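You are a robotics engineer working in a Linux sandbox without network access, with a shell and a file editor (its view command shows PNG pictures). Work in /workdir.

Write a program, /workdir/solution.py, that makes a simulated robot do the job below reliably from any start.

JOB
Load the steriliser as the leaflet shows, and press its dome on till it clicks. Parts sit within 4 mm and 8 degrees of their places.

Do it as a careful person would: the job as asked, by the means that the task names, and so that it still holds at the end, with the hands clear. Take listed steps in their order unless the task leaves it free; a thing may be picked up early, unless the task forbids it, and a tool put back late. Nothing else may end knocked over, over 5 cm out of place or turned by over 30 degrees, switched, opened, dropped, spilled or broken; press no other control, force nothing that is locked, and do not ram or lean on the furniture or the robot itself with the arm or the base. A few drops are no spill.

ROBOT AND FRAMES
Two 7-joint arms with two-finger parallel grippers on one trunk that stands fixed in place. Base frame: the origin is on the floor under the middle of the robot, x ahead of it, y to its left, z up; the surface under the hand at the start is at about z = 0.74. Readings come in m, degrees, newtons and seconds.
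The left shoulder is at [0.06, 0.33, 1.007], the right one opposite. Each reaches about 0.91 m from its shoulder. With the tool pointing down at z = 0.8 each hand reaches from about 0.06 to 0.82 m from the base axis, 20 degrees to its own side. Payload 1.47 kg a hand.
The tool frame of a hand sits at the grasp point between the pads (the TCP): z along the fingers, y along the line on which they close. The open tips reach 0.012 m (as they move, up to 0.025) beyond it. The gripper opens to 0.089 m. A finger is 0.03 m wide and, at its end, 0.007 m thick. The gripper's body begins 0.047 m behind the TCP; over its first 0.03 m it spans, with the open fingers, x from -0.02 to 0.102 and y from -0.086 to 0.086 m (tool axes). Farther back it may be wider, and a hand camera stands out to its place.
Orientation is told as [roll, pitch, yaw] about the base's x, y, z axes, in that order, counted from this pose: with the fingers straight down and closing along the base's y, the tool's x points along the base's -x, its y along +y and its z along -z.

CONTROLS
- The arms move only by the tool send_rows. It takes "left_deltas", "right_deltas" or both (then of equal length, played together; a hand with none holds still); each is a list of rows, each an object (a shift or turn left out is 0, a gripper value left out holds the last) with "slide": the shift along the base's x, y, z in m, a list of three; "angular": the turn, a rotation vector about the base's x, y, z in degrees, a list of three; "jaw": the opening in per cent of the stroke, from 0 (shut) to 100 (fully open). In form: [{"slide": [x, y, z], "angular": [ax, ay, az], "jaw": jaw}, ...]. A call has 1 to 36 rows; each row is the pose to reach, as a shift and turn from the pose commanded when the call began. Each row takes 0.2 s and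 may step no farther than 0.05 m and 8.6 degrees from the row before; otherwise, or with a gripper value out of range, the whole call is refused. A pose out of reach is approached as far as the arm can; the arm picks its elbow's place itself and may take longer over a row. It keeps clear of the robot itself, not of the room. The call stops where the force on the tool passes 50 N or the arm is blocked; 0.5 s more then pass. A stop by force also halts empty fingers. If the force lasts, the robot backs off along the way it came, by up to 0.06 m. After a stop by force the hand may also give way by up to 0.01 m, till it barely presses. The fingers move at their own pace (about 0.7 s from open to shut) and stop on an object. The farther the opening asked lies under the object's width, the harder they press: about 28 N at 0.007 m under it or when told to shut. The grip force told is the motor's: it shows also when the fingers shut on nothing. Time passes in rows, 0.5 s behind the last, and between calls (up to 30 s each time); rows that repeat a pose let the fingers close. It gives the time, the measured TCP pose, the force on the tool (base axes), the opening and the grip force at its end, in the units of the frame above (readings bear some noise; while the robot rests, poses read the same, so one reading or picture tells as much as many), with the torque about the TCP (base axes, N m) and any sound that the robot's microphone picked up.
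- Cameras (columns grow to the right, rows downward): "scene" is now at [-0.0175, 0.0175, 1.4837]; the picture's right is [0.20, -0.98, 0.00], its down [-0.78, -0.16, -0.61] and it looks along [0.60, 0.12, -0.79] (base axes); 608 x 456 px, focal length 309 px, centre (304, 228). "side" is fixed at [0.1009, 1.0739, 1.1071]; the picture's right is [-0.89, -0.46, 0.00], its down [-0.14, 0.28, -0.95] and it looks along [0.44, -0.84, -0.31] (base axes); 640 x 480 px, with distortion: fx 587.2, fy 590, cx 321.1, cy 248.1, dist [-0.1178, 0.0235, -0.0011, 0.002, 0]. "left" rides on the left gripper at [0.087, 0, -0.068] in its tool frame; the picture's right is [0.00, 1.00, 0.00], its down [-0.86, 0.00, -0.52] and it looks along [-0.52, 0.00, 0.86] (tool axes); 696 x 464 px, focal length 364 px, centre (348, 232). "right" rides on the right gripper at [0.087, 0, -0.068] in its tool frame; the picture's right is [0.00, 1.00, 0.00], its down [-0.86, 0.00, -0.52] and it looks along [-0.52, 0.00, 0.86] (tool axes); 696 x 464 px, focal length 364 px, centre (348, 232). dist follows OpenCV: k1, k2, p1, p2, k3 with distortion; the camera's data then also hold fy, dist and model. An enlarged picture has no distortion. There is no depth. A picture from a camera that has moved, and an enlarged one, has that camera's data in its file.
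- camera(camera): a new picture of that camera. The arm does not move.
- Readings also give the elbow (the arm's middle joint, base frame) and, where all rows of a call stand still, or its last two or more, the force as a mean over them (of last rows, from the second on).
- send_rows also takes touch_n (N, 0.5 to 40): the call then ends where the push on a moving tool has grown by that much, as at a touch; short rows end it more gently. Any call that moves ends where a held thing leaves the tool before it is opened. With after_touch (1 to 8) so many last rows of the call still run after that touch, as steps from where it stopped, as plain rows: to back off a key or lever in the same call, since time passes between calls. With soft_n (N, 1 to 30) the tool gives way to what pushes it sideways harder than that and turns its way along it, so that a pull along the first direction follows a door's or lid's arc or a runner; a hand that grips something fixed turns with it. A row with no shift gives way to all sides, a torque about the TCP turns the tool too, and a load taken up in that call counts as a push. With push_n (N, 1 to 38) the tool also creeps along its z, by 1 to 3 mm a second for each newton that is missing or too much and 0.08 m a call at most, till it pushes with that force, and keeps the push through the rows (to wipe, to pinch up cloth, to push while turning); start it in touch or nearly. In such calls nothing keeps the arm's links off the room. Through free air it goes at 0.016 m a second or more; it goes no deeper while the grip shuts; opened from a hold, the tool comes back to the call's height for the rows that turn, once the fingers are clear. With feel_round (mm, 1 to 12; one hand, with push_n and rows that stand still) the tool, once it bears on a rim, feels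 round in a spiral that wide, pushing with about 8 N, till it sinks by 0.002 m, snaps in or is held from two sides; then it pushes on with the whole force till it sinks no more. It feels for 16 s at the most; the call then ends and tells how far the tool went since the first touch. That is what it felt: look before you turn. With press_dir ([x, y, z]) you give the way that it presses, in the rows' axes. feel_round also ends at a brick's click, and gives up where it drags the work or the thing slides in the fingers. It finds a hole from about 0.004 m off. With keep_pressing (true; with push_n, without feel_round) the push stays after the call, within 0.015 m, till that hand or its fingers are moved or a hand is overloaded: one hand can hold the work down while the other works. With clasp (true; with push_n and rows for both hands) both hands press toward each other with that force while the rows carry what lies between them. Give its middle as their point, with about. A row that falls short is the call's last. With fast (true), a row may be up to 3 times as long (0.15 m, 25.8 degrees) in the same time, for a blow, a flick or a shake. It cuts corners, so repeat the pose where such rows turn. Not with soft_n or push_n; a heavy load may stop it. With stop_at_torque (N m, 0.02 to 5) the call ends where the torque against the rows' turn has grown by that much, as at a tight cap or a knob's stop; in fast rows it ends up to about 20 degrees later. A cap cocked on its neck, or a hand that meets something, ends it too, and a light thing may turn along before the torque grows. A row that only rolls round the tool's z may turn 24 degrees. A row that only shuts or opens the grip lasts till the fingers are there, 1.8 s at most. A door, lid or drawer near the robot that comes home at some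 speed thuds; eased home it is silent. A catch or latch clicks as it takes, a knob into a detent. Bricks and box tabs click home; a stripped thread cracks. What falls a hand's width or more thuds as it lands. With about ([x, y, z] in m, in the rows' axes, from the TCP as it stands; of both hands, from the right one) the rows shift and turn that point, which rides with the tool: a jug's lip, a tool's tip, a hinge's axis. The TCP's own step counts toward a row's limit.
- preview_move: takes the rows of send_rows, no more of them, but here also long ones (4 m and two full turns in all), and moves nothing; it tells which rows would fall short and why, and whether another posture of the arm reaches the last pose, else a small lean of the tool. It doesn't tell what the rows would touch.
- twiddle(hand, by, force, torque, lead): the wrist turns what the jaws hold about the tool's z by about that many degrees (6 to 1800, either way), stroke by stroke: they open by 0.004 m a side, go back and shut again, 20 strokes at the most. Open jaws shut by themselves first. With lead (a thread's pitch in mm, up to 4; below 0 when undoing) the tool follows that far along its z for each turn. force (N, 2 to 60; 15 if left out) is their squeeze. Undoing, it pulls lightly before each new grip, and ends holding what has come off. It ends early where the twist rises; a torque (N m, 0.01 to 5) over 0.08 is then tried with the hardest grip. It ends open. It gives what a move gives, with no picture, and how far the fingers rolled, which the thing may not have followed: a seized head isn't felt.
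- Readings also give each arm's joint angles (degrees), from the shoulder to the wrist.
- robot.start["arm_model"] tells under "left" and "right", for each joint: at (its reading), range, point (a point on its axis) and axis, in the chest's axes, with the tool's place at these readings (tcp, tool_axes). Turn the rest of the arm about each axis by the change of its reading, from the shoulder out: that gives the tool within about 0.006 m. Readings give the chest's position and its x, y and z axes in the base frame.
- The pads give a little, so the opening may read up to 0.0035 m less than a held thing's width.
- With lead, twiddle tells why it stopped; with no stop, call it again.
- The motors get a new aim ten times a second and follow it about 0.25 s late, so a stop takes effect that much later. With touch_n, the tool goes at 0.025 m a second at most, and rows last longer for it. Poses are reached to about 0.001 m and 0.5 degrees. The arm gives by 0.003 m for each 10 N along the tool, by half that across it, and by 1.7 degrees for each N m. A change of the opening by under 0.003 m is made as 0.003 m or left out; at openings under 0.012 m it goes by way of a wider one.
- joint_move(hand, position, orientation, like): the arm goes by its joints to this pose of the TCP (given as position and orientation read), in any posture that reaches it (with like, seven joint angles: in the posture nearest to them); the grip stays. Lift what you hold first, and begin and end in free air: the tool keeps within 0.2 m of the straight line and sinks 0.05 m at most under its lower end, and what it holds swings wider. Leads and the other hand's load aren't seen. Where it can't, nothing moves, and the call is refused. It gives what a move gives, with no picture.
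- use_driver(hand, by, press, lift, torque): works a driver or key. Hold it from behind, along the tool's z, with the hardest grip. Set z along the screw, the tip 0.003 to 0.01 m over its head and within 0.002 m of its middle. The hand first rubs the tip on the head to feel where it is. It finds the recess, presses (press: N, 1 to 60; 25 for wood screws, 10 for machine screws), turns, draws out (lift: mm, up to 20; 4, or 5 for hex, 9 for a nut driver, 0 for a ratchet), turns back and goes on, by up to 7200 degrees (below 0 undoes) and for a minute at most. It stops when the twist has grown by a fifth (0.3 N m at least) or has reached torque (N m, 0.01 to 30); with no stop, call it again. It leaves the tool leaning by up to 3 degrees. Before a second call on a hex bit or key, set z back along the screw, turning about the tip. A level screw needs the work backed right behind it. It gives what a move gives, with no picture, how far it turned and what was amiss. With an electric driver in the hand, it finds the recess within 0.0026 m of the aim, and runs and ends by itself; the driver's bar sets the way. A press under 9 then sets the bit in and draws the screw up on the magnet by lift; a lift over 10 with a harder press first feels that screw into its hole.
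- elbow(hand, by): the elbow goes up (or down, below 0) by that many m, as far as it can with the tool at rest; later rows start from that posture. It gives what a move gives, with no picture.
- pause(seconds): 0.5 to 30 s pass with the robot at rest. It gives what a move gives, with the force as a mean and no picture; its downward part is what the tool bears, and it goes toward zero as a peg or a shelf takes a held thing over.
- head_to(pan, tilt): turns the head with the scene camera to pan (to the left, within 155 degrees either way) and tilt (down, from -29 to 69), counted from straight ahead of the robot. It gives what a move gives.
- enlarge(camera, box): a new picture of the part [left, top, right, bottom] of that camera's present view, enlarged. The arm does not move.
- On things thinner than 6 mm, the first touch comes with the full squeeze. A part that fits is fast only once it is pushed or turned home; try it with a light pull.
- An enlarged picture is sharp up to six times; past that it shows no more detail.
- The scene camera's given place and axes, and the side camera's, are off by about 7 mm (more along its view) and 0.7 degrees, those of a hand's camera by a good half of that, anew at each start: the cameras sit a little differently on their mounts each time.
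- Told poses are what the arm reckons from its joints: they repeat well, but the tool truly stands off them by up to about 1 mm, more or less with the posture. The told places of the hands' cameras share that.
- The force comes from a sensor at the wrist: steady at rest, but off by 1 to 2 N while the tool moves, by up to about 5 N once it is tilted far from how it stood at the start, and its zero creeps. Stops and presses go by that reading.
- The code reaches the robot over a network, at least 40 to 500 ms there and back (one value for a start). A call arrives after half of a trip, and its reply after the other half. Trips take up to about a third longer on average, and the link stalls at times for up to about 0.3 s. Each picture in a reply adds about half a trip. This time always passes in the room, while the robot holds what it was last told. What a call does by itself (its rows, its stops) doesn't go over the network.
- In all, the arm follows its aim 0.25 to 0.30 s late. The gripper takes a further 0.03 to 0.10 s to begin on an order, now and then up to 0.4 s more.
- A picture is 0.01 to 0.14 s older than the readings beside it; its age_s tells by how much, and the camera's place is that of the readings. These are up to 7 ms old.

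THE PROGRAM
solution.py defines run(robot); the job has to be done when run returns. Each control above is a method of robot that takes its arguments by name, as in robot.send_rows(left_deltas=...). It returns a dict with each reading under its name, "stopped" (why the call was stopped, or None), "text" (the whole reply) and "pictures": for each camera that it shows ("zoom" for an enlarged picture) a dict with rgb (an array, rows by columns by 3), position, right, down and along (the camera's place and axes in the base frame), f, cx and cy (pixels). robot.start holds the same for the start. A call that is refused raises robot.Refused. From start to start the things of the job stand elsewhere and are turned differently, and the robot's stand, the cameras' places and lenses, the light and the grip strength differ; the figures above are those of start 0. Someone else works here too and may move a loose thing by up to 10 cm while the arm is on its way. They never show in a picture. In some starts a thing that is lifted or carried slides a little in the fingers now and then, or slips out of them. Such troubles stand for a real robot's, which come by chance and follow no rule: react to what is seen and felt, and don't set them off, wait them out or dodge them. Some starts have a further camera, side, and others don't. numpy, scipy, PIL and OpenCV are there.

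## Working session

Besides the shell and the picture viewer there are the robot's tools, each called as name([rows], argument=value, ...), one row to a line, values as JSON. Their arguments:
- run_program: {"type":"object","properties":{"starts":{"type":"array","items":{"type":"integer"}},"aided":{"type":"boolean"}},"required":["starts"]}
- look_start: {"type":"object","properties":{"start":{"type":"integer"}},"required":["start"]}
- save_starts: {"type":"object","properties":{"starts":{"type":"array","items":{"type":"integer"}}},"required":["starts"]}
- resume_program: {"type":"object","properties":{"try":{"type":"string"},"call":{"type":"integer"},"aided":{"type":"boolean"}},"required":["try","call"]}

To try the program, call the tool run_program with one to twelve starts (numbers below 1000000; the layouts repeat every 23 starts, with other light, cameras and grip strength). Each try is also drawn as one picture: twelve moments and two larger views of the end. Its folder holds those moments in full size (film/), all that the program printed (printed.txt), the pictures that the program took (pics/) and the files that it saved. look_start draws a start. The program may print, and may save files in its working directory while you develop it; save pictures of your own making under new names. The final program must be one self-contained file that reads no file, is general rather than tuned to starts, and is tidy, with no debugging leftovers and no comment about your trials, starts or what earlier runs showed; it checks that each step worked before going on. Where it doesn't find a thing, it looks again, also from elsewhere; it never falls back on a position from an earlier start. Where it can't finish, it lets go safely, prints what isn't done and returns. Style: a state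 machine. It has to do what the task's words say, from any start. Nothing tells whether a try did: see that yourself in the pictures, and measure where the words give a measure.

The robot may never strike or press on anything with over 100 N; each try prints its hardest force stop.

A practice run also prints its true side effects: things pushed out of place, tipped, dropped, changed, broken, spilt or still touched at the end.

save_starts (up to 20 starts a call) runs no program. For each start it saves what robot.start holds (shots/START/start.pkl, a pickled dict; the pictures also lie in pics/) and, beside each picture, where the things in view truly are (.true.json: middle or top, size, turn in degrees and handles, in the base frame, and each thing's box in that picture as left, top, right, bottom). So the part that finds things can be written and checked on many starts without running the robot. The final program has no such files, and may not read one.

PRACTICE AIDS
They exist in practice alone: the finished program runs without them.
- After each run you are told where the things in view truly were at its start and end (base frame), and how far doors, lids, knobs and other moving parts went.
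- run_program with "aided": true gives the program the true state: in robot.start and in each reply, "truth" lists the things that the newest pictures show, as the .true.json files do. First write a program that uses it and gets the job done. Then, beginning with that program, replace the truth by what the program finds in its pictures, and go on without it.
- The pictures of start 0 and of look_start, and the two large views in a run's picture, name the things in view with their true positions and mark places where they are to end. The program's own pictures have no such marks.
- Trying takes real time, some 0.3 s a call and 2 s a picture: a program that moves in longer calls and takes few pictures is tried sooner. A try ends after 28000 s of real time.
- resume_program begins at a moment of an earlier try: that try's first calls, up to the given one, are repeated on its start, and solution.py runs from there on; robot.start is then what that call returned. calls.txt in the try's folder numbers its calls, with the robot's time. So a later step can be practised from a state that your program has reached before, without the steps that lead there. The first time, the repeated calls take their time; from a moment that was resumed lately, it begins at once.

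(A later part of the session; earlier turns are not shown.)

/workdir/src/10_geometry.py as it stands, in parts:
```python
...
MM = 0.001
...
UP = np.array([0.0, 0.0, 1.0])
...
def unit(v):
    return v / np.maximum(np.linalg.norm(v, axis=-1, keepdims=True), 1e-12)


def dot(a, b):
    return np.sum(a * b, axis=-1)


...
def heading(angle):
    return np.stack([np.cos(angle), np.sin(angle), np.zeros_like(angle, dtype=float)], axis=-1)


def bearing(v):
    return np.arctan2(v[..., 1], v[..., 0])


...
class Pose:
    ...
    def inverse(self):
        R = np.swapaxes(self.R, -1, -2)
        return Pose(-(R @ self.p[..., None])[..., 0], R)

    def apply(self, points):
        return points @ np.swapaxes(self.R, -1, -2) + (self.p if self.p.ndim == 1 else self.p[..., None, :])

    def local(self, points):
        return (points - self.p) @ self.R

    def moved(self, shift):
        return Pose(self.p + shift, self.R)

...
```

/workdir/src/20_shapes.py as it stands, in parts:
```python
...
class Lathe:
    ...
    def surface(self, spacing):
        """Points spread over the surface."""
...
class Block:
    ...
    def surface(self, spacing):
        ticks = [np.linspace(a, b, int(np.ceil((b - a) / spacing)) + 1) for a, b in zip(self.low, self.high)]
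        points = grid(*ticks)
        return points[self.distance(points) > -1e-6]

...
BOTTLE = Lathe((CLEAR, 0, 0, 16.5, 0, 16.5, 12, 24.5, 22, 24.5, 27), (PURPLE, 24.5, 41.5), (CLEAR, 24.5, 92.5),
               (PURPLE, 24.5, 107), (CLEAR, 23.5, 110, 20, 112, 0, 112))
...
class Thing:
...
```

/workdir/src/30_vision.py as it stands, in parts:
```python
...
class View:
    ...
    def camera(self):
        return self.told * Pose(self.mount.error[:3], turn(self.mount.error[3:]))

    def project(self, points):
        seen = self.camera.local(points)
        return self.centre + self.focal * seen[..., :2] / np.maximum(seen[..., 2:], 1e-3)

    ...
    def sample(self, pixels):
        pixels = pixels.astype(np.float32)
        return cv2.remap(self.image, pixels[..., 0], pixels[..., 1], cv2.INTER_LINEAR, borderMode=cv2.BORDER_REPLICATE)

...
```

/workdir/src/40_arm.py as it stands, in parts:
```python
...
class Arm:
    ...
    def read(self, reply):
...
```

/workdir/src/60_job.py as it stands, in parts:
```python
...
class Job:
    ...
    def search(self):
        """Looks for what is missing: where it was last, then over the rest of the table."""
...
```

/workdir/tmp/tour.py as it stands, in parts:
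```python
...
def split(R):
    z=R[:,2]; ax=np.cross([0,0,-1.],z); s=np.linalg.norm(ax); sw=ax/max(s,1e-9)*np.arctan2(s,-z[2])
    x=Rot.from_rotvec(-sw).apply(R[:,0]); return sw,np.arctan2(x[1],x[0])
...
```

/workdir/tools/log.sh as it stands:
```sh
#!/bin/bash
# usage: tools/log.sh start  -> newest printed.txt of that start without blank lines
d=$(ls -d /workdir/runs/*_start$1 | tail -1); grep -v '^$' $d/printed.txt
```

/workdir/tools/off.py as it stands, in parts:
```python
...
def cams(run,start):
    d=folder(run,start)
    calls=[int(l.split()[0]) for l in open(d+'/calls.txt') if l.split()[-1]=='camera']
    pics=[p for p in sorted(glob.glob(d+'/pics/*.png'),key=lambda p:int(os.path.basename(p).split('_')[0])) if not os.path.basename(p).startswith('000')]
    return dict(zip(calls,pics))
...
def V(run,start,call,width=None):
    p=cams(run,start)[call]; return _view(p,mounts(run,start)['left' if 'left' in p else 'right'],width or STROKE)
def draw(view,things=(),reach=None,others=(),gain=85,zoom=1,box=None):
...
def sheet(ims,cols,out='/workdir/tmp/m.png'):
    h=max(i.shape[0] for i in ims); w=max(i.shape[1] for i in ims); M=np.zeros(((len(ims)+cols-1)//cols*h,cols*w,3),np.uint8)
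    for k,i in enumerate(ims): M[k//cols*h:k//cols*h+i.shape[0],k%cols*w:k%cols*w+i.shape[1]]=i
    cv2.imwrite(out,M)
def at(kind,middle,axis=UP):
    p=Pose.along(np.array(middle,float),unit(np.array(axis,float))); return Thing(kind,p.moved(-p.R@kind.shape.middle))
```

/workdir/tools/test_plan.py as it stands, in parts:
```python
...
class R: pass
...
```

View /workdir/tmp/m.png

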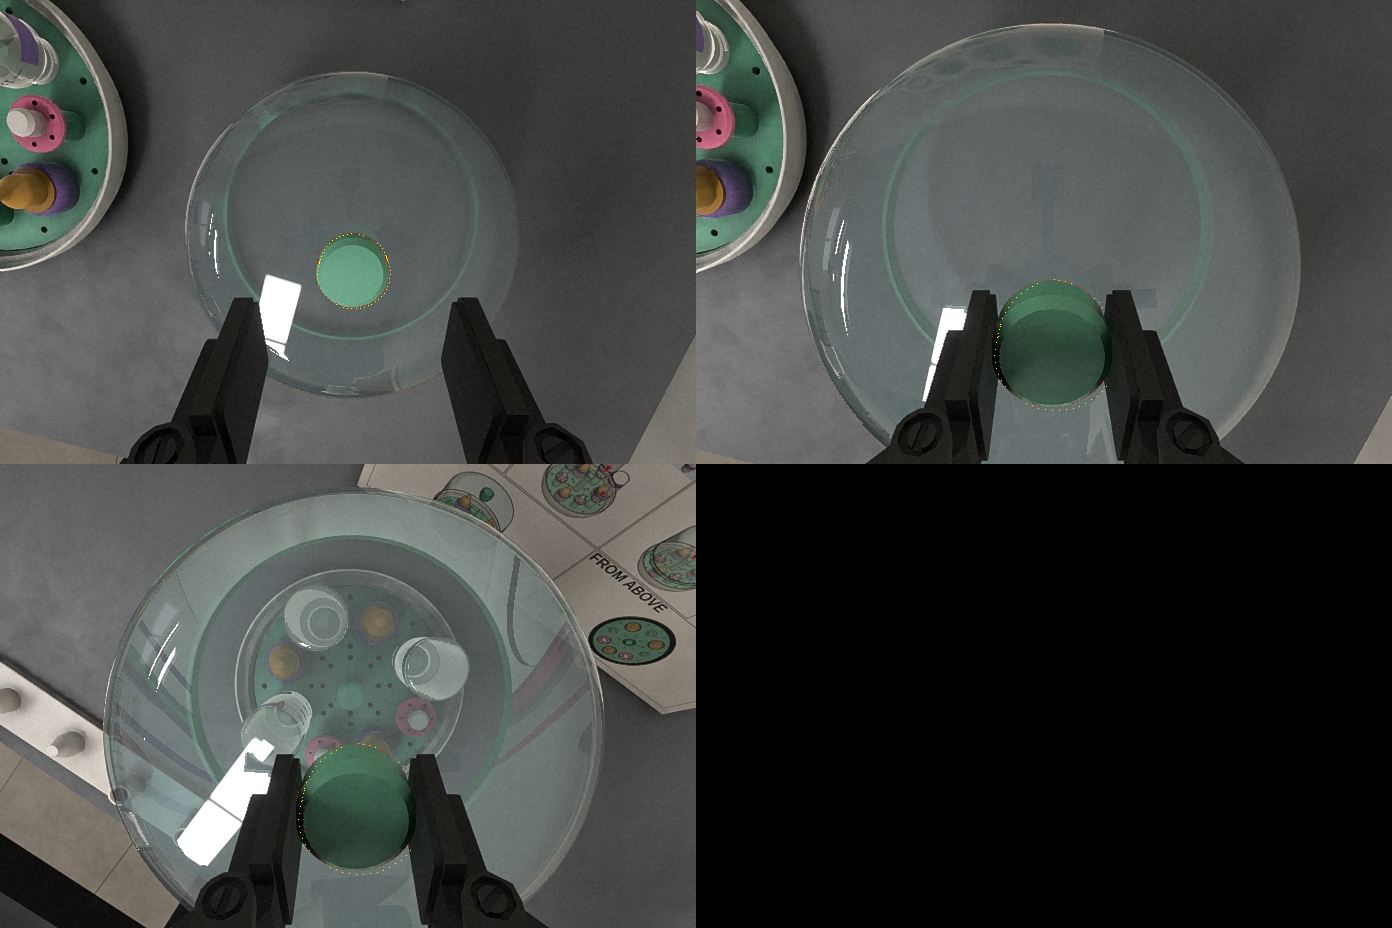

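```bash
cd /workdir && for s in 0 3; do echo == $s; tools/log.sh $s | awk '/MOVE.*bottle/{p=1} p' | grep -v 'fit.*rack' | cut -c1-140 | head -14; done; for s in 6 9 11; do echo == $s; tools/log.sh $s | awk '/MOVE.*bottle.*T8[89] /{p=1} p' | grep -v 'fit.*rack' | cut -c1-140 | head -12; done; echo == 8;  tools/log.sh 8 | grep -B1 -A3 -E 'FOUND' | cut -c1-200 | head -8
```

```text
== 0
MOVE #281 t446 left bottle at [0.425 0.428 0.805] T0 -> [0.704 0.168 0.762] T0 merit -6.0 r24.5 open 62 att [23.  0. 10.] cpu9.6
APPROACH #281 t446
    fit#284 bottle e[-0.3 0.2 -0.5] T0/0 moved[0.1 0.4 -0.0] 0.0deg s0.10
    LOST bottle e[-0.4 -0.2 -0.5] T0/0 [0.425 0.428 0.805]
SEARCH #284 t460
    TRUTH#288 bottle is at [0.425, 0.428, 0.806] T0
    FOUND [] MISSING ['bottle']
SEARCH #292 t471
    FOUND ['bottle e[-0.1 -0.8 -0.1] T0/0[0.425 0.427 0.806]'] MISSING []
MOVE #298 t478 left bottle at [0.425 0.427 0.806] T0 -> [0.704 0.168 0.762] T0 merit -6.0 r24.5 open 62 att [24. -0. 10.] cpu8.7
APPROACH #298 t478
    fit#301 bottle e[-0.4 0.1 -0.1] T0/0 moved[-0.3 0.9 -0.0] 0.0deg s0.10
    LOST bottle e[-0.1 -0.8 -0.1] T0/0 [0.425 0.427 0.806]
SEARCH #301 t491
== 3
MOVE #280 t457 left bottle at [0.555 0.515 0.796] T0 -> [0.81  0.042 0.762] T0 merit -8.5 r24.5 open 62 att [57.  0. 30.] cpu12.4
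APPROACH #280 t457
    fit#284 bottle e[-3.8 -2.3 -0.0] T0/0 moved[-3.7 -1.9 0.0] 0.0deg s0.14
    LOST bottle e[-0.1 -0.5 -0.0] T0/0 [0.555 0.515 0.796]
SEARCH #284 t478
    TRUTH#288 bottle is at [0.555, 0.515, 0.796] T0
    FOUND ['bottle e[0.3 -0.8 -0.5] T0/0[0.555 0.514 0.796]'] MISSING []
MOVE #292 t489 left bottle at [0.555 0.514 0.796] T0 -> [0.81  0.042 0.762] T0 merit -8.4 r24.5 open 62 att [-26.  -0.  30.] cpu11.1
APPROACH #292 t489
    fit#295 bottle e[0.3 -0.8 -0.5] T0/0 moved[0.0 0.0 0.0] 0.0deg s0.00
    LOST bottle e[0.3 -0.8 -0.5] T0/0 [0.555 0.514 0.796]
SEARCH #295 t505
    FOUND ['bottle e[0.3 -0.8 -0.3] T0/0[0.555 0.514 0.796]'] MISSING []
MOVE #303 t518 left bottle at [0.555 0.514 0.796] T0 -> [0.81  0.042 0.762] T0 merit -8.4 r24.5 open 62 att [-29.  -0.  30.] cpu11.1
== 6
MOVE #303 t487 left bottle at [0.606 0.49  0.765] T88 -> [0.394 0.05  0.764] T90 RELAY merit -15.7 r24.5 open 62 att [ 7. -0.  2.] cpu2.5
APPROACH #303 t487
    fit#306 bottle e[-0.2 -0.2 -0.4] T89/90 moved[-2.7 10.9 -0.1] 3.6deg s0.85
MOVE #306 t494 left bottle at [0.603 0.501 0.765] T89 -> [0.394 0.05  0.764] T90 RELAY merit -15.7 r24.5 open 62 att [11. -0.  1.] cpu2.4
APPROACH #306 t494
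    fit#308 bottle e[-0.4 -0.5 -0.4] T89/90 moved[-0.2 -0.3 0.0] 0.2deg s0.79
      #311 send_ l n1 p[0.635, 0.5067, 0.7825] w0.0459 g12.5 F[0.5, 0.7, 0.6] 
    held#313 bottle e[-2.6 -0.9 -1.0] T90/90 moved[-3.1 -0.9 -1.5] 1.2deg s0.73 n1
    held#317 bottle e[-5.4 0.0 -2.7] T91/90 moved[-2.5 -0.2 -1.4] 0.9deg s0.90 n1
    fit#326 bottle e[0.9 -0.4 0.0] T89/90 moved[5.9 2.6 -0.5] 1.3deg s0.89
MOVE #326 t525 left bottle at [0.456 0.053 0.764] T89 -> [0.584 0.171 0.763] T0 merit -18.2 r24.5 open 62 att [  0.  15. -29.] cpu1.0
APPROACH #326 t525
== 9
MOVE #306 t602 left bottle at [0.503 0.343 0.764] T89 -> [0.574 0.147 0.762] T0 merit -10.6 r24.5 open 62 att [  9.  -0. -39.] cpu0.7
APPROACH #306 t602
    fit#310 bottle e[-0.1 0.2 -0.5] T90/90 moved[-0.3 -0.2 0.2] 0.8deg s0.84
      #315 send_ l n1 p[0.5406, 0.3492, 0.7708] w0.046 g12.6 F[-0.7, 0.1, 1.0] 
    held#317 bottle e[0.7 0.2 0.9] T90/90 moved[0.0 0.0 0.0] 0.0deg s0.00 n15
carry interrupted: the part cannot be made out in the fingers
RECOVER #317 t622
    held#320 bottle e[-0.1 0.3 0.6] T90/90 moved[0.0 0.0 0.0] 0.0deg s0.00 n15
carry interrupted: the part cannot be made out in the fingers
RECOVER #320 t626
    held#323 bottle e[0.5 0.2 0.4] T90/90 moved[0.0 0.0 0.0] 0.0deg s0.00 n15
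carry interrupted: the part cannot be made out in the fingers
== 11
MOVE #423 t752 left bottle at [0.606 0.651 0.762] T88 -> [0.688 0.155 0.762] T0 merit -12.7 r24.5 open 62 att [215.  -0. -28.] cpu0.8
APPROACH #423 t752
    fit#426 bottle e[20.3 16.4 -2.3] T90/90 moved[10.0 -6.9 0.7] 2.4deg s0.69
MOVE #426 t759 left bottle at [0.616 0.644 0.763] T90 -> [0.688 0.155 0.762] T0 merit -13.0 r24.5 open 62 att [215.   0. -30.] cpu0.8
APPROACH #426 t759
    fit#428 bottle e[20.2 16.3 -1.9] T90/90 moved[-0.1 -0.1 0.5] 0.2deg s0.67
      #430 send_ l n1 p[0.5822, 0.6208, 0.7717] w0.0456 g15.3 F[0.3, 1.2, 1.7] 
    TRUTH#432 bottle is at [0.595, 0.629, 0.813] T90
    held#432 bottle e[20.5 15.2 -0.2] T90/90 moved[0.0 0.0 0.0] 0.0deg s0.00 n15
carry interrupted: the part cannot be made out in the fingers
RECOVER #432 t770
    TRUTH#435 bottle is at [0.595, 0.629, 0.853] T90
== 8
    mounts ['[-1.6 6.5 0.6 0.4 0.2 -0.5]', '[-2.3 2.4 -3.9 -0.0 0.2 -0.2]']
    FOUND [] MISSING ['board']
SEARCH #15 t24
    FOUND ['board e[6.7 -138.6 0.0] T0/0[0.543 0.275 0.745]'] MISSING []
CALIBRATE #21 t59
    mounts ['[-2.6 2.9 0.2 0.0 0.2 -0.5]', '[-1.9 2.3 -3.5 -0.0 0.2 -0.2]']
    base e[-0.4 -1.1 0.2] T0/0; rack e[-1.3 -2.9 -1.0] T0/0 y0.1; dome e[0.3 -0.6 -0.1] T0/0; collar e[-0.3 -1.3 -0.2] T0/0; collar e[-0.6 -0.9 -0.1] T0/0; soother e[-0.3 -2.3 0.5] T0/0; collar e[-0.2
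--
```

```bash
cd /workdir && cat > tmp/a.py <<'EOF'
exec(open('tools/off.py').read())
B=bottle_kind
L=[(0,284,.062,at(B,[.425,.428,.806])),(3,284,.062,at(B,[.555,.515,.796])),(3,295,.062,at(B,[.555,.515,.796])),
(9,317,.046,None),(11,426,.062,None),(11,432,.046,None),(6,349,.046,None),(7,320,.046,None)]
ims=[]
for s,c,w,t in L:
    v=V(16,s,c,w); ims.append(draw(v,[t] if t else [],4,box=(130,40,570,464)))
sheet(ims,4)
EOF
python3 tmp/a.py
```

```text
(no output)
```

View /workdir/tmp/m.png

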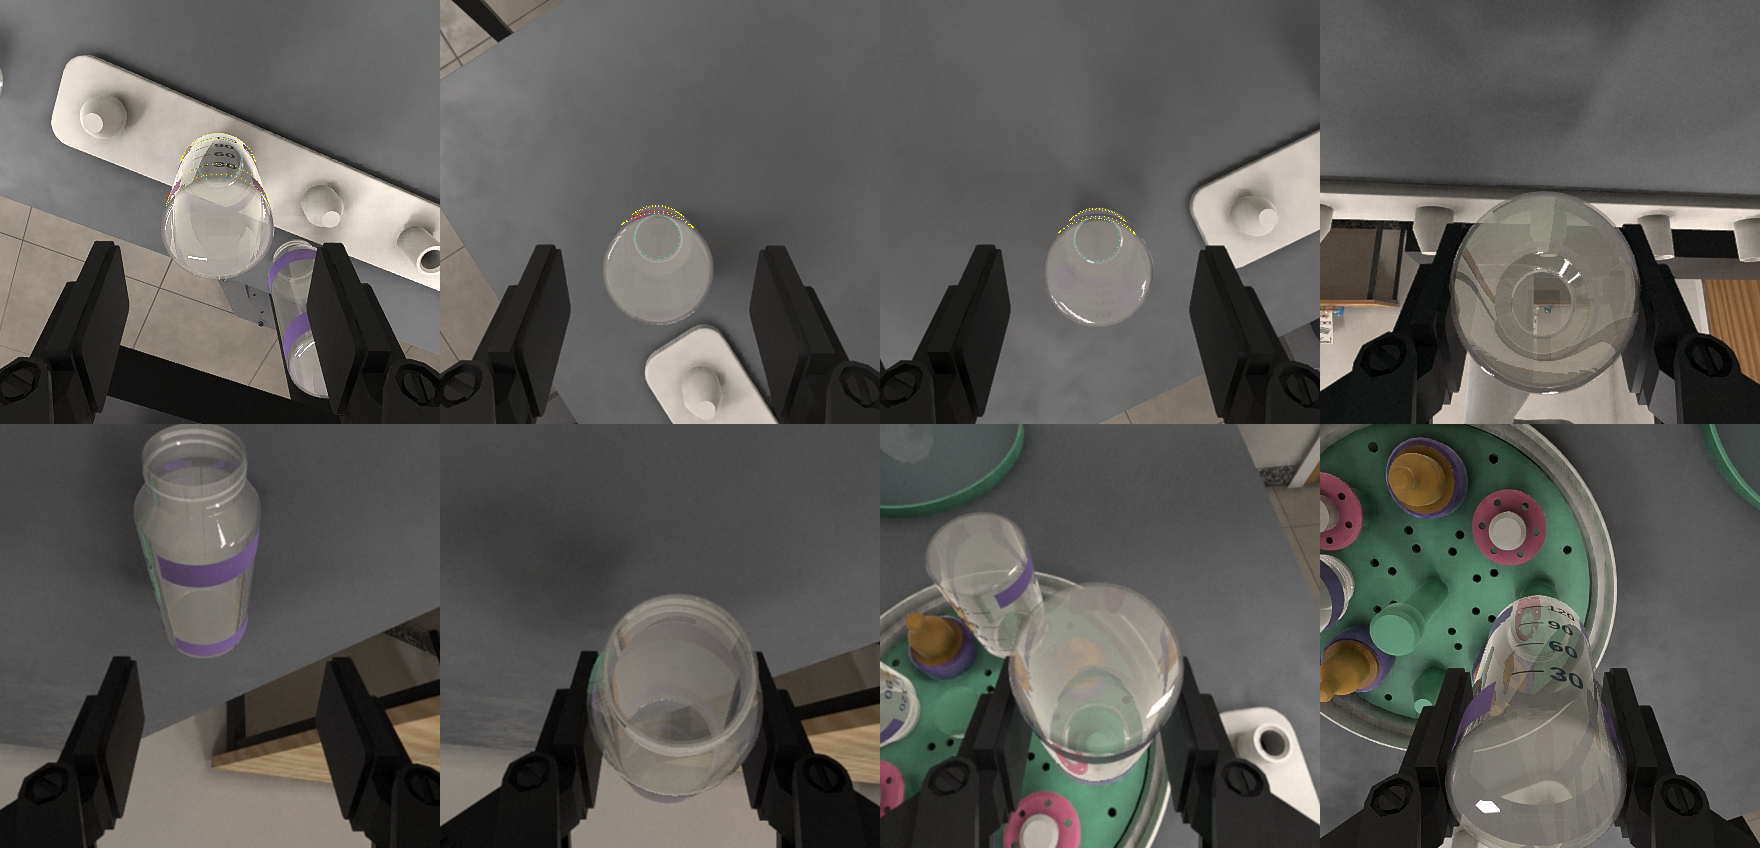

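```bash
cd /workdir && cat > tmp/a.py <<'EOF'
exec(open('tools/off.py').read())
ims=[]
for s,c,w in [(4,141,.022),(11,191,.022),(11,199,.022)]:
    v=V(16,s,c,w); ims.append(draw(v,box=(230,230,470,464)))
ims=[np.hstack(ims)[:,:696]]
cs=list(cams(16,8)); print(cs[:14])
ims+=[draw(V(16,8,c)) for c in cs[5:8]]
sheet(ims,2)
EOF
python3 tmp/a.py; tools/log.sh 4 | grep -B7 -A8 'interrupted' | cut -c1-130; tools/log.sh 11 | grep -m1 -B5 -A3 'made out' | cut -c1-130;  tools/log.sh 3 | grep -B7 -A6 'interrupted' | cut -c1-130; tools/log.sh 6 | grep -m1 -B6 -A1 'no way' | cut -c1-170
```

```text
[1, 2, 4, 6, 8, 11, 13, 15, 17, 19, 21, 24, 26, 30]
    rack off0.6 T0; collar off0.6 T0; collar off0.4 T0; collar off0.6 T0
MOVE #127 t240 left teat at [ 0.637 -0.069  0.759] T0 -> [0.787 0.257 0.781] T0 merit -10.2 r12.7 open 38 att [-24.  -0.  20.] cpu
APPROACH #127 t240
    fit#130 teat e[-0.0 1.4 0.6] T0/0 moved[-0.3 0.9 0.2] 0.1deg s1.00
      #135 send_ l n1 p[0.6397, -0.0697, 0.7735] w0.0224 g3.5 F[-1.1, 0.9, -0.1] 
    held#137 teat e[-0.4 1.0 -0.2] T0/0 moved[0.9 0.5 -0.2] 0.1deg s0.65 n1
    held#141 teat e[-0.4 2.0 0.2] T0/0 moved[0.0 0.0 0.0] 0.0deg s0.41 n15
carry interrupted: the part cannot be made out in the fingers
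RECOVER #141 t263
    held#144 teat e[1.9 1.2 4.8] T4/0 moved[2.6 -0.3 4.9] 4.1deg s0.62 n15
SET_ASIDE #144 t267
    held#145 teat e[1.3 1.3 4.1] T3/0 moved[-0.7 0.1 -1.7] 0.6deg s0.58 n1
    held#148 teat e[-0.0 2.1 0.3] T19/19 moved[-3.0 3.2 -2.7] 3.7deg s0.72 n1
      #153 send_ l n23 p[0.566, -0.0469, 0.7765] w0.0224 g3.3 F[-0.1, 0.0, 1.0] TOUCH
    TRUTH#157 teat is at [0.554, -0.036, 0.759] T0
    fit#157 teat e[0.2 1.5 0.4] T0/0 moved[-5.8 5.5 0.4] 0.1deg s0.99
APPROACH #177 t323
    fit#182 teat e[0.2 1.6 0.9] T0/0 moved[0.5 0.5 0.3] 0.0deg s1.00
      #185 send_ l n1 p[0.4991, -0.3376, 0.7752] w0.0219 g5.4 F[0.6, 1.1, 0.4] 
    held#187 teat e[-0.3 1.8 -3.2] T0/0 moved[-0.6 0.9 -3.8] 0.1deg s0.59 n1
    held#191 teat e[-2.2 2.0 -3.8] T0/0 moved[0.0 0.0 0.0] 0.0deg s0.24 n15
carry interrupted: the part cannot be made out in the fingers
RECOVER #191 t347
    held#194 teat e[-0.7 2.3 -2.6] T0/0 moved[0.8 0.1 1.0] 0.2deg s0.47 n15
    held#196 teat e[-0.9 2.4 -2.3] T0/0 moved[0.0 0.0 0.0] 0.0deg s0.36 n15
MOVE #159 t276 right teat at [ 0.549 -0.436  0.759] T0 -> [ 0.778 -0.001  0.782] T0 merit -12.1 r12.7 open 38 att [51. -0. 30.] cp
APPROACH #159 t276
    fit#164 teat e[0.5 0.4 0.4] T0/0 moved[-0.1 0.3 0.1] 0.0deg s1.00
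      #167 send_ r n1 p[0.5478, -0.4357, 0.7745] w0.0224 g4.5 F[0.6, 0.0, -0.2] 
    held#169 teat e[-1.0 -2.0 -6.9] T3/0 moved[-1.1 -1.9 -6.9] 2.9deg s0.67 n15
    held#174 teat e[-5.4 -4.0 -16.5] T8/3 moved[-3.0 -2.3 -9.5] 7.9deg s0.55 n15
    fit#174 rack e[0.1 -0.3 0.0] T0/0 y-0.3 moved[0.0 0.6 -0.2] 0.0deg s0.90
set_down interrupted: the arm does not reach its pose
RECOVER #177 t307
      #179 send_ r n3 p[0.7817, 0.0042, 0.8812] w0.0224 g3.4 F[0.6, -0.4, -0.5]  right hand out of reach, approached as far as the
    held#180 teat e[-2.6 -1.5 -5.2] T9/11 moved[4.1 2.9 9.8] 8.9deg s0.67 n15
    held#182 teat e[-0.9 -1.2 -5.8] T1/2 moved[0.6 0.4 -0.4] 1.0deg s0.50 n15
    fit#182 rack e[0.2 0.0 -0.1] T0/0 y-0.3 moved[0.1 0.4 -0.1] 0.0deg s0.90
    fit#191 teat e[-0.3 0.2 -1.9] T0/0 moved[0.6 0.8 0.6] 0.0deg s1.00
    fit#326 bottle e[0.9 -0.4 0.0] T89/90 moved[5.9 2.6 -0.5] 1.3deg s0.89
MOVE #326 t525 left bottle at [0.456 0.053 0.764] T89 -> [0.584 0.171 0.763] T0 merit -18.2 r24.5 open 62 att [  0.  15. -29.] cpu1.0
APPROACH #326 t525
    fit#331 bottle e[1.1 -0.6 0.5] T89/90 moved[0.3 -0.1 0.5] 0.5deg s0.86
      #337 send_ l n1 p[0.4844, 0.0475, 0.78] w0.0467 g14.2 F[0.5, 0.2, 1.0] 
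    held#339 bottle e[-1.8 -0.4 0.8] T90/90 moved[-1.8 0.1 0.1] 0.9deg s0.56 n1
carry interrupted: it found no way there; nothing moved
RECOVER #340 t543
```

View /workdir/tmp/m.png

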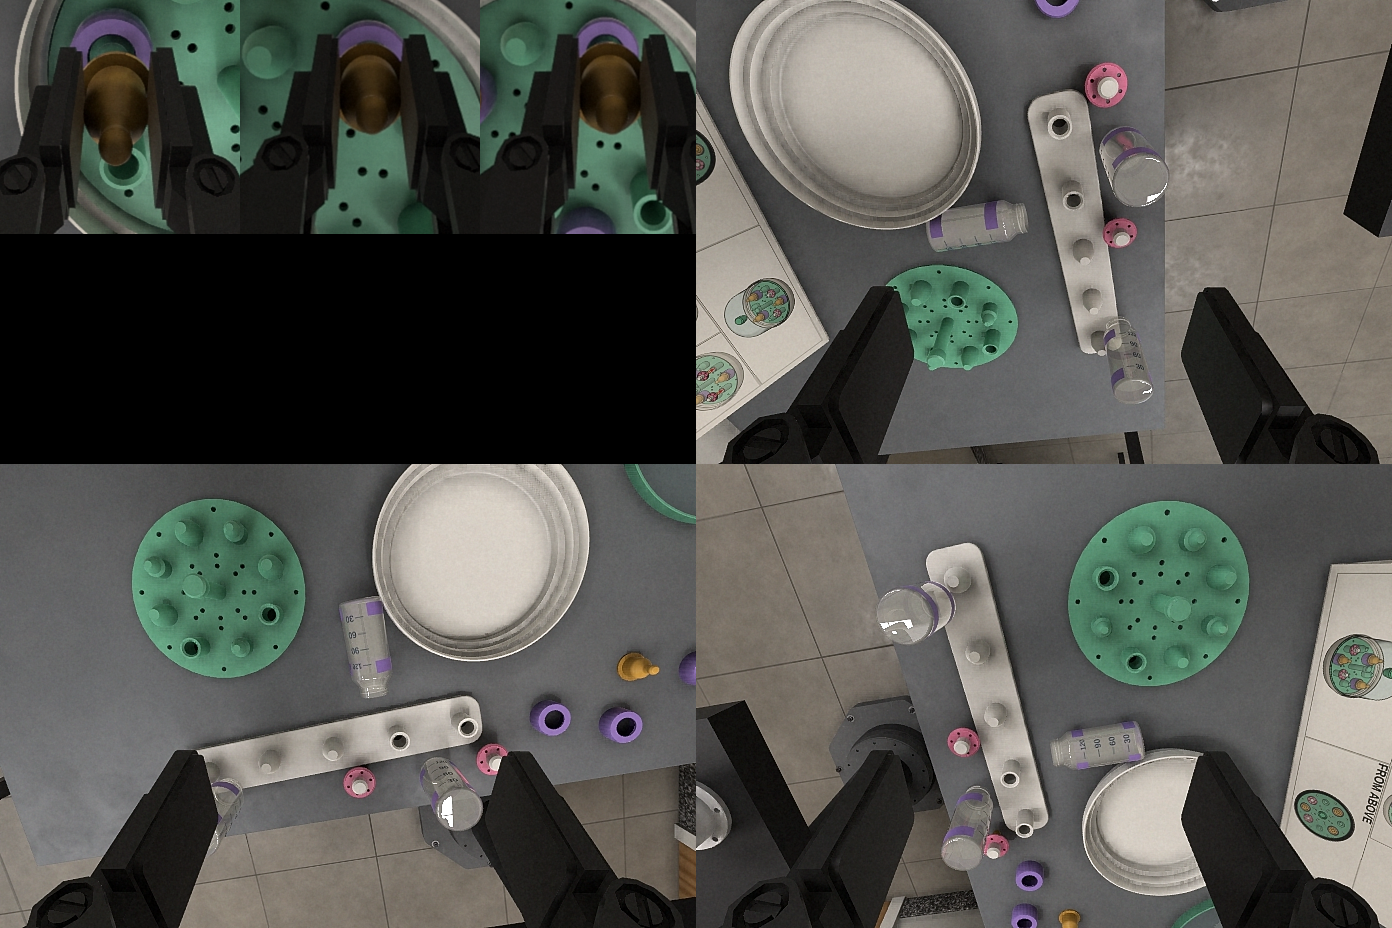

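```bash
cd /workdir && cat > tools/held.py <<'EOF'
import sys,glob,re,numpy as np
rows={}
for run in sys.argv[1:]:
  for d in sorted(glob.glob(f'/workdir/runs/{int(run):03d}_start*')):
    k=0
    for l in open(d+'/printed.txt'):
        if l.startswith('MOVE'): k=0
        if m:=re.search(r'held#(\d+) (\w+) e\[(.*?)\] T(\d+)/(\d+).*? moved\[(.*?)\] (\S+)deg s(\S+) n(\d+)',l):
            k+=1
            if k<=2: rows.setdefault(m[2],[]).append((d.split('start')[1],m[1],np.array(m[3].split(),float),int(m[4]),int(m[5]),np.array(m[6].split(),float),float(m[7]),float(m[8]),int(m[9])))
for k,r in rows.items():
    e=np.array([x[2] for x in r]); s=np.array([x[7] for x in r]); xy=np.hypot(e[:,0],e[:,1]); dt=np.abs([x[3]-x[4] for x in r])
    print(k,len(r),'xy50/90',np.percentile(xy,[50,90]).round(1),'z10/50/90',np.percentile(e[:,2],[10,50,90]).round(1),'dT90',np.percentile(dt,90),'s5/50',np.percentile(s,[5,50]).round(2))
    for x in r:
        if k!='dome' and k!='bottle' and (np.linalg.norm(x[5])>5 or x[6]>5): print('   ',x[0],'#'+x[1],'e',x[2],f'T{x[3]}/{x[4]}','moved',x[5],x[6],x[7],x[8])
EOF
python3 tools/held.py 16
```

```text
rack 25 xy50/90 [0.9 1.6] z10/50/90 [-0.4  0.3  1.2] dT90 1.0 s5/50 [0.74 0.84]
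collar 72 xy50/90 [0.9 1.4] z10/50/90 [-1.1  0.4  1. ] dT90 1.0 s5/50 [0.62 0.76]
teat 76 xy50/90 [1.2 2.2] z10/50/90 [-3.8 -0.4  1.2] dT90 2.0 s5/50 [0.55 0.74]
    3 #169 e [-1.  -2.  -6.9] T3/0 moved [-1.1 -1.9 -6.9] 2.9 0.67 15
    3 #174 e [ -5.4  -4.  -16.5] T8/3 moved [-3.  -2.3 -9.5] 7.9 0.55 15
    7 #135 e [-1.3  3.8 -9. ] T3/1 moved [-1.4  2.1 -4.8] 2.9 0.66 15
soother 44 xy50/90 [0.9 1.5] z10/50/90 [-1.5  0.2  0.9] dT90 1.0 s5/50 [0.66 0.82]
    1 #311 e [ 4.5  1.8 -4.1] T11/2 moved [ 3.8  2.3 -3.8] 10.6 0.6 15
bottle 60 xy50/90 [1.7 5.8] z10/50/90 [-4.7 -3.  -0.6] dT90 163.3 s5/50 [0.   0.56]
dome 38 xy50/90 [3.5 8.2] z10/50/90 [-2.  -0.7  0.1] dT90 7.0 s5/50 [0.81 0.94]
```

```bash
cd /workdir && cat > tmp/a.py <<'EOF'
exec(open('tools/off.py').read())
def ring(v,t,r,z,reach=8,n=240):
    a=np.linspace(0,2*np.pi,n,endpoint=False); P=t.pose.apply(r*MM*heading(a)+z*MM*UP); T=heading(a+np.pi/2)@t.pose.R.T
    N=unit(np.cross(P-v.camera.p,T)); N*=np.sign(dot(N,P-t.pose.apply(z*MM*UP)))[:,None]
    o=np.linspace(-reach,reach,65)*MM
    return v.sample(v.project(P[None]+o[:,None,None]*N[None]))
def show(S,gain=110):
    g=(S[...,1]-0.3*S[...,0]-0.7*S[...,2])/(S.mean(-1)+.1)
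    im=np.vstack([np.clip(S*gain,0,255)[...,::-1],np.repeat(np.clip(60+g*700,0,255)[...,None],3,2)]).astype(np.uint8).copy()
    im[32,::6]=(0,0,255); im[97,::6]=(0,0,255); return cv2.resize(im,None,fx=2,fy=1,interpolation=cv2.INTER_NEAREST)
v0=V(16,9,377,.06); v1=V(16,9,382,.0357); v2=V(16,9,386,.0357)
d0=at(dome_kind,[.641,-.195,.819]); d1=Thing(dome_kind,d0.pose.moved([0,0,v1.tool.p[2]-.9005])); d2=Thing(dome_kind,v2.tool*v1.tool.inverse()*d1.pose)
w0=V(16,1,417,.06); w1=V(16,1,423,.0357); w2=V(16,1,427,.0357)
e0=at(dome_kind,[.680,-.255,.819]); e1=Thing(dome_kind,e0.pose.moved([0,0,w1.tool.p[2]-.9015])); e2=Thing(dome_kind,w2.tool*w1.tool.inverse()*e1.pose)
ims=[show(ring(v,d,110.5,5.5)) for v,d in[(v0,d0),(v1,d1),(v2,d2),(w0,e0),(w1,e1),(w2,e2)]]
B=bottle_kind
def outline(v,t,half=110,zoom=2):
    im=draw(v,zoom=zoom); eye=t.pose.local(v.camera.p); pts=[]
    for r,z in [(16.5,0),(24.5,107),(23.5,110),(20,112)]: pts.append(r*MM*heading(np.linspace(0,6.28,24))+z*MM*UP)
    sk=BOTTLE.surface(.002); px=v.project(t.pose.apply(sk))
    zs=np.unique(sk[:,2].round(5))
    for (r,z) in [(np.interp(z,BOTTLE.outline[1:-1,1],BOTTLE.outline[1:-1,0]),z) for z in np.arange(0,.112,.004)]:
        c=r/np.hypot(*eye[:2])
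        if c<1: pts.append(r*heading(bearing(eye)+np.arccos(c)*np.array([-1,1]))+z*UP)
    for u,w in (v.project(t.pose.apply(np.concatenate(pts)))+.5)*zoom: cv2.circle(im,(int(u),int(w)),1,(0,255,255),-1)
    u,w=v.project(t.middle); u=int(np.clip(u,half,696-half)); w=int(np.clip(w,half,464-half))
    return im[(w-half)*zoom:(w+half)*zoom,(u-half)*zoom:(u+half)*zoom]
b=[outline(V(16,3,284,.062),at(B,[.555,.515,.796]),120),outline(V(16,11,428,.062),at(B,[.596,.628,.7645],-heading(np.radians(34.))),120),outline(V(16,9,310,.062),at(B,[.503,.343,.7645],heading(np.radians(9.))),120)]
sheet([np.vstack([np.hstack(ims[:3]),np.hstack(ims[3:]),np.hstack(b)])],1)
EOF
python3 tmp/a.py
```

```text
(no output)
```

View /workdir/tmp/m.png

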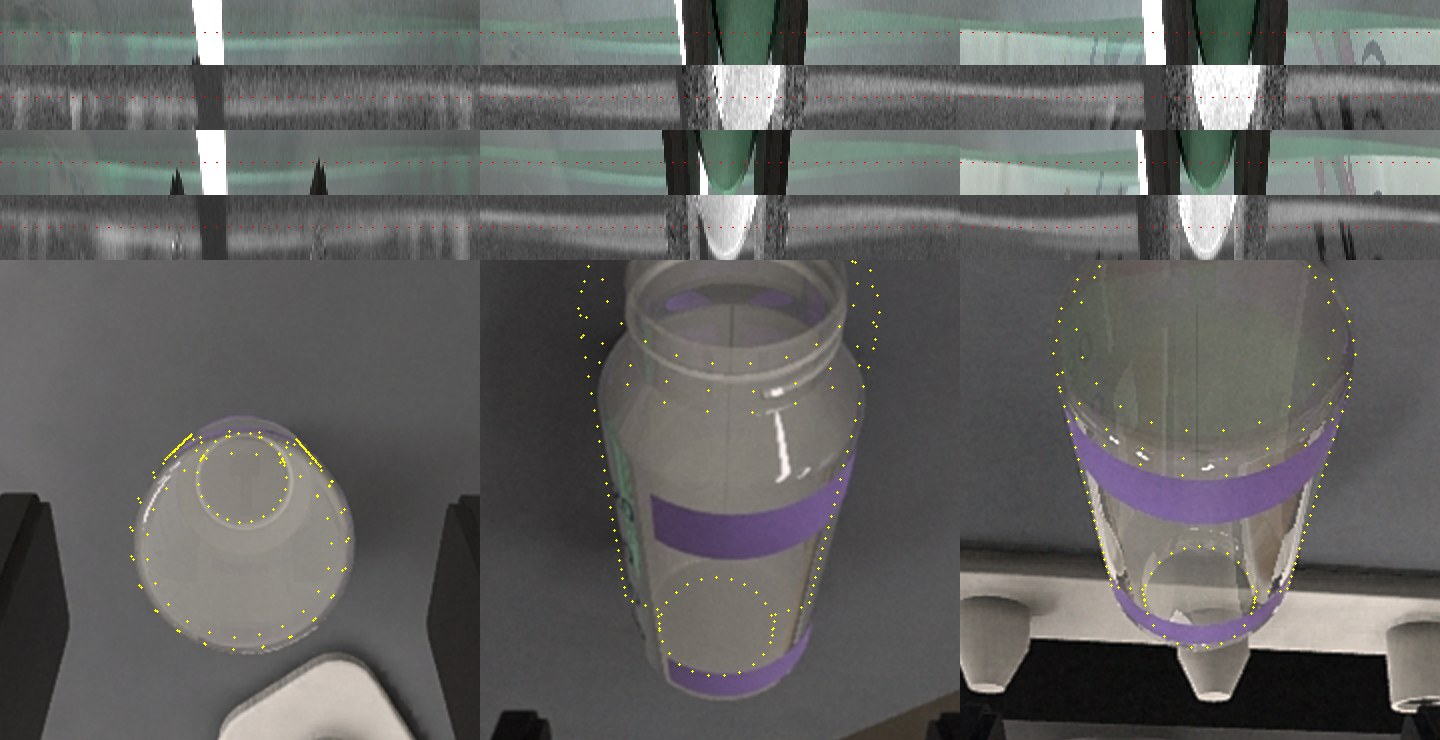

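```bash
cd /workdir && tools/log.sh 12 | grep -E 'soother' | cut -c1-330 | sed -E 's/(base|rack|dome|collar|teat|bottle) e[^;]*; //g' | head -20; tools/log.sh 5 | tail -9 | cut -c1-200; for s in 0 1 3 4 5 6 7 8 9 10 11 12; do tools/log.sh $s | grep -m1 -oE 'board e[^;]*; leaflet e[^;]*|leaflet e[^;]*; board e[^;]*' | sed 's/T0.0//g' ; done
```

```text
    soother e[0.4 -0.2 -0.9] T130/129; soother e[0.1 0.9 11.6] T180/0; bottle
    TRUTH#33 soother is at [0.404, 0.15, 0.763] T0
    fit#62 soother e[1.3 0.1 11.4] T179/0 moved[1.2 -0.8 -0.2] 0.7deg s0.45
    LOST soother e[0.1 0.9 11.6] T180/0 [0.404 0.151 0.775]
    FOUND ['soother e[-0.1 0.6 10.8] T180/0[0.404 0.151 0.774]'] MISSING []
    fit#122 soother e[0.1 0.6 10.5] T180/0 moved[0.2 -0.0 -0.3] 0.4deg s0.54
    fit#169 soother e[-0.6 1.2 10.8] T180/0 moved[-0.4 0.6 -0.0] 0.2deg s0.55
MOVE #241 t429 right soother at [0.548 0.272 0.759] T130 -> [0.459 0.05  0.751] T72 RELAY merit -15.0 r20 open 48 att [50.  0. 30.] cpu3.0
    fit#247 soother e[0.4 0.9 -0.9] T130/129 moved[0.0 1.1 0.0] 0.2deg s0.87
    held#254 soother e[0.5 1.0 -0.3] T130/130 moved[-0.1 0.1 0.1] 0.2deg s0.78 n1
    held#258 soother e[2.4 0.5 -0.6] T71/72 moved[1.8 0.7 0.6] 0.5deg s0.69 n1
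    TRUTH#267 soother is at [0.471, 0.048, 0.754] T59
    fit#267 soother e[0.7 0.6 0.9] T60/59 moved[-8.3 -1.4 -0.1] 1.2deg s0.82
MOVE #267 t478 left soother at [0.472 0.049 0.755] T60 -> [0.738 0.193 0.767] T0 merit -12.1 r9.3 open 51 att [ -1.  -0. -20.] cpu2.2
    fit#273 soother e[0.8 0.2 0.3] T60/59 moved[0.1 -0.4 -0.6] 0.1deg s0.98
    fit#273 soother e[0.1 0.2 10.7] T180/0 moved[0.3 -0.4 -0.1] 0.3deg s0.49
    held#281 soother e[0.2 -0.1 -0.7] T58/58 moved[0.0 -0.0 0.4] 1.9deg s0.76 n1
    held#285 soother e[1.3 0.6 -0.4] T0/1 moved[0.9 0.7 -1.0] 0.2deg s0.79 n1
    fit#291 soother e[0.6 0.6 1.1] T0/0 moved[0.3 0.5 0.1] 0.0deg s1.00
Not done: soother not in place, bottle not in place, dome not in place, dome not clicked home
    fit#185 teat e[0.2 -0.0 0.4] T0/0 moved[0.5 -0.2 -0.4] 0.0deg s1.00
      #189 send_ l n1 p[0.4564, -0.2533, 0.7732] w0.0221 g3.7 F[-0.3, 0.7, 2.1] 
    held#191 teat e[0.1 0.6 -0.4] T1/0 moved[0.4 0.3 -0.9] 0.7deg s0.54 n1
    held#195 teat e[0.2 0.4 -0.4] T1/1 moved[-0.6 0.4 0.4] 0.6deg s0.60 n1
    fit#195 rack e[0.4 0.7 -0.5] T0/0 y0.4 moved[-0.3 -0.0 -0.4] 0.0deg s0.92
    fit#204 teat e[0.9 0.5 -0.3] T0/0 moved[0.4 -0.3 -0.1] 0.1deg s1.00
FINISH #204 t348
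Not done: teat not in place, soother not in place, bottle not in place, dome not in place, dome not clicked home
END 206 352.0 cpu 56 real 469
leaflet e[-3.1 -1.9 0.0] ; board e[-0.0 1.3 0.0] 
leaflet e[-4.5 3.7 0.0] ; board e[-1.0 -0.6 0.0] 
board e[0.6 -0.9 0.0] ; leaflet e[-3.6 -2.8 0.0] 
board e[-0.1 1.9 0.0] ; leaflet e[-2.4 2.6 0.0] 
board e[1.7 3.5 0.0] ; leaflet e[-2.2 2.4 0.0] 
board e[-0.7 2.5 0.0] ; leaflet e[-1.2 0.2 0.0] 
leaflet e[-1.7 2.5 0.0] ; board e[6.7 -138.6 0.0] 
leaflet e[-2.0 -1.8 0.0] ; board e[1.6 37.1 0.0] 
leaflet e[-1.5 2.5 0.0] ; board e[-1.1 2.1 0.0] 
board e[-2.1 -0.5 0.0] ; leaflet e[-3.0 2.1 0.0] 
board e[2.0 1.1 0.0] ; leaflet e[-1.7 5.1 0.0] 
```

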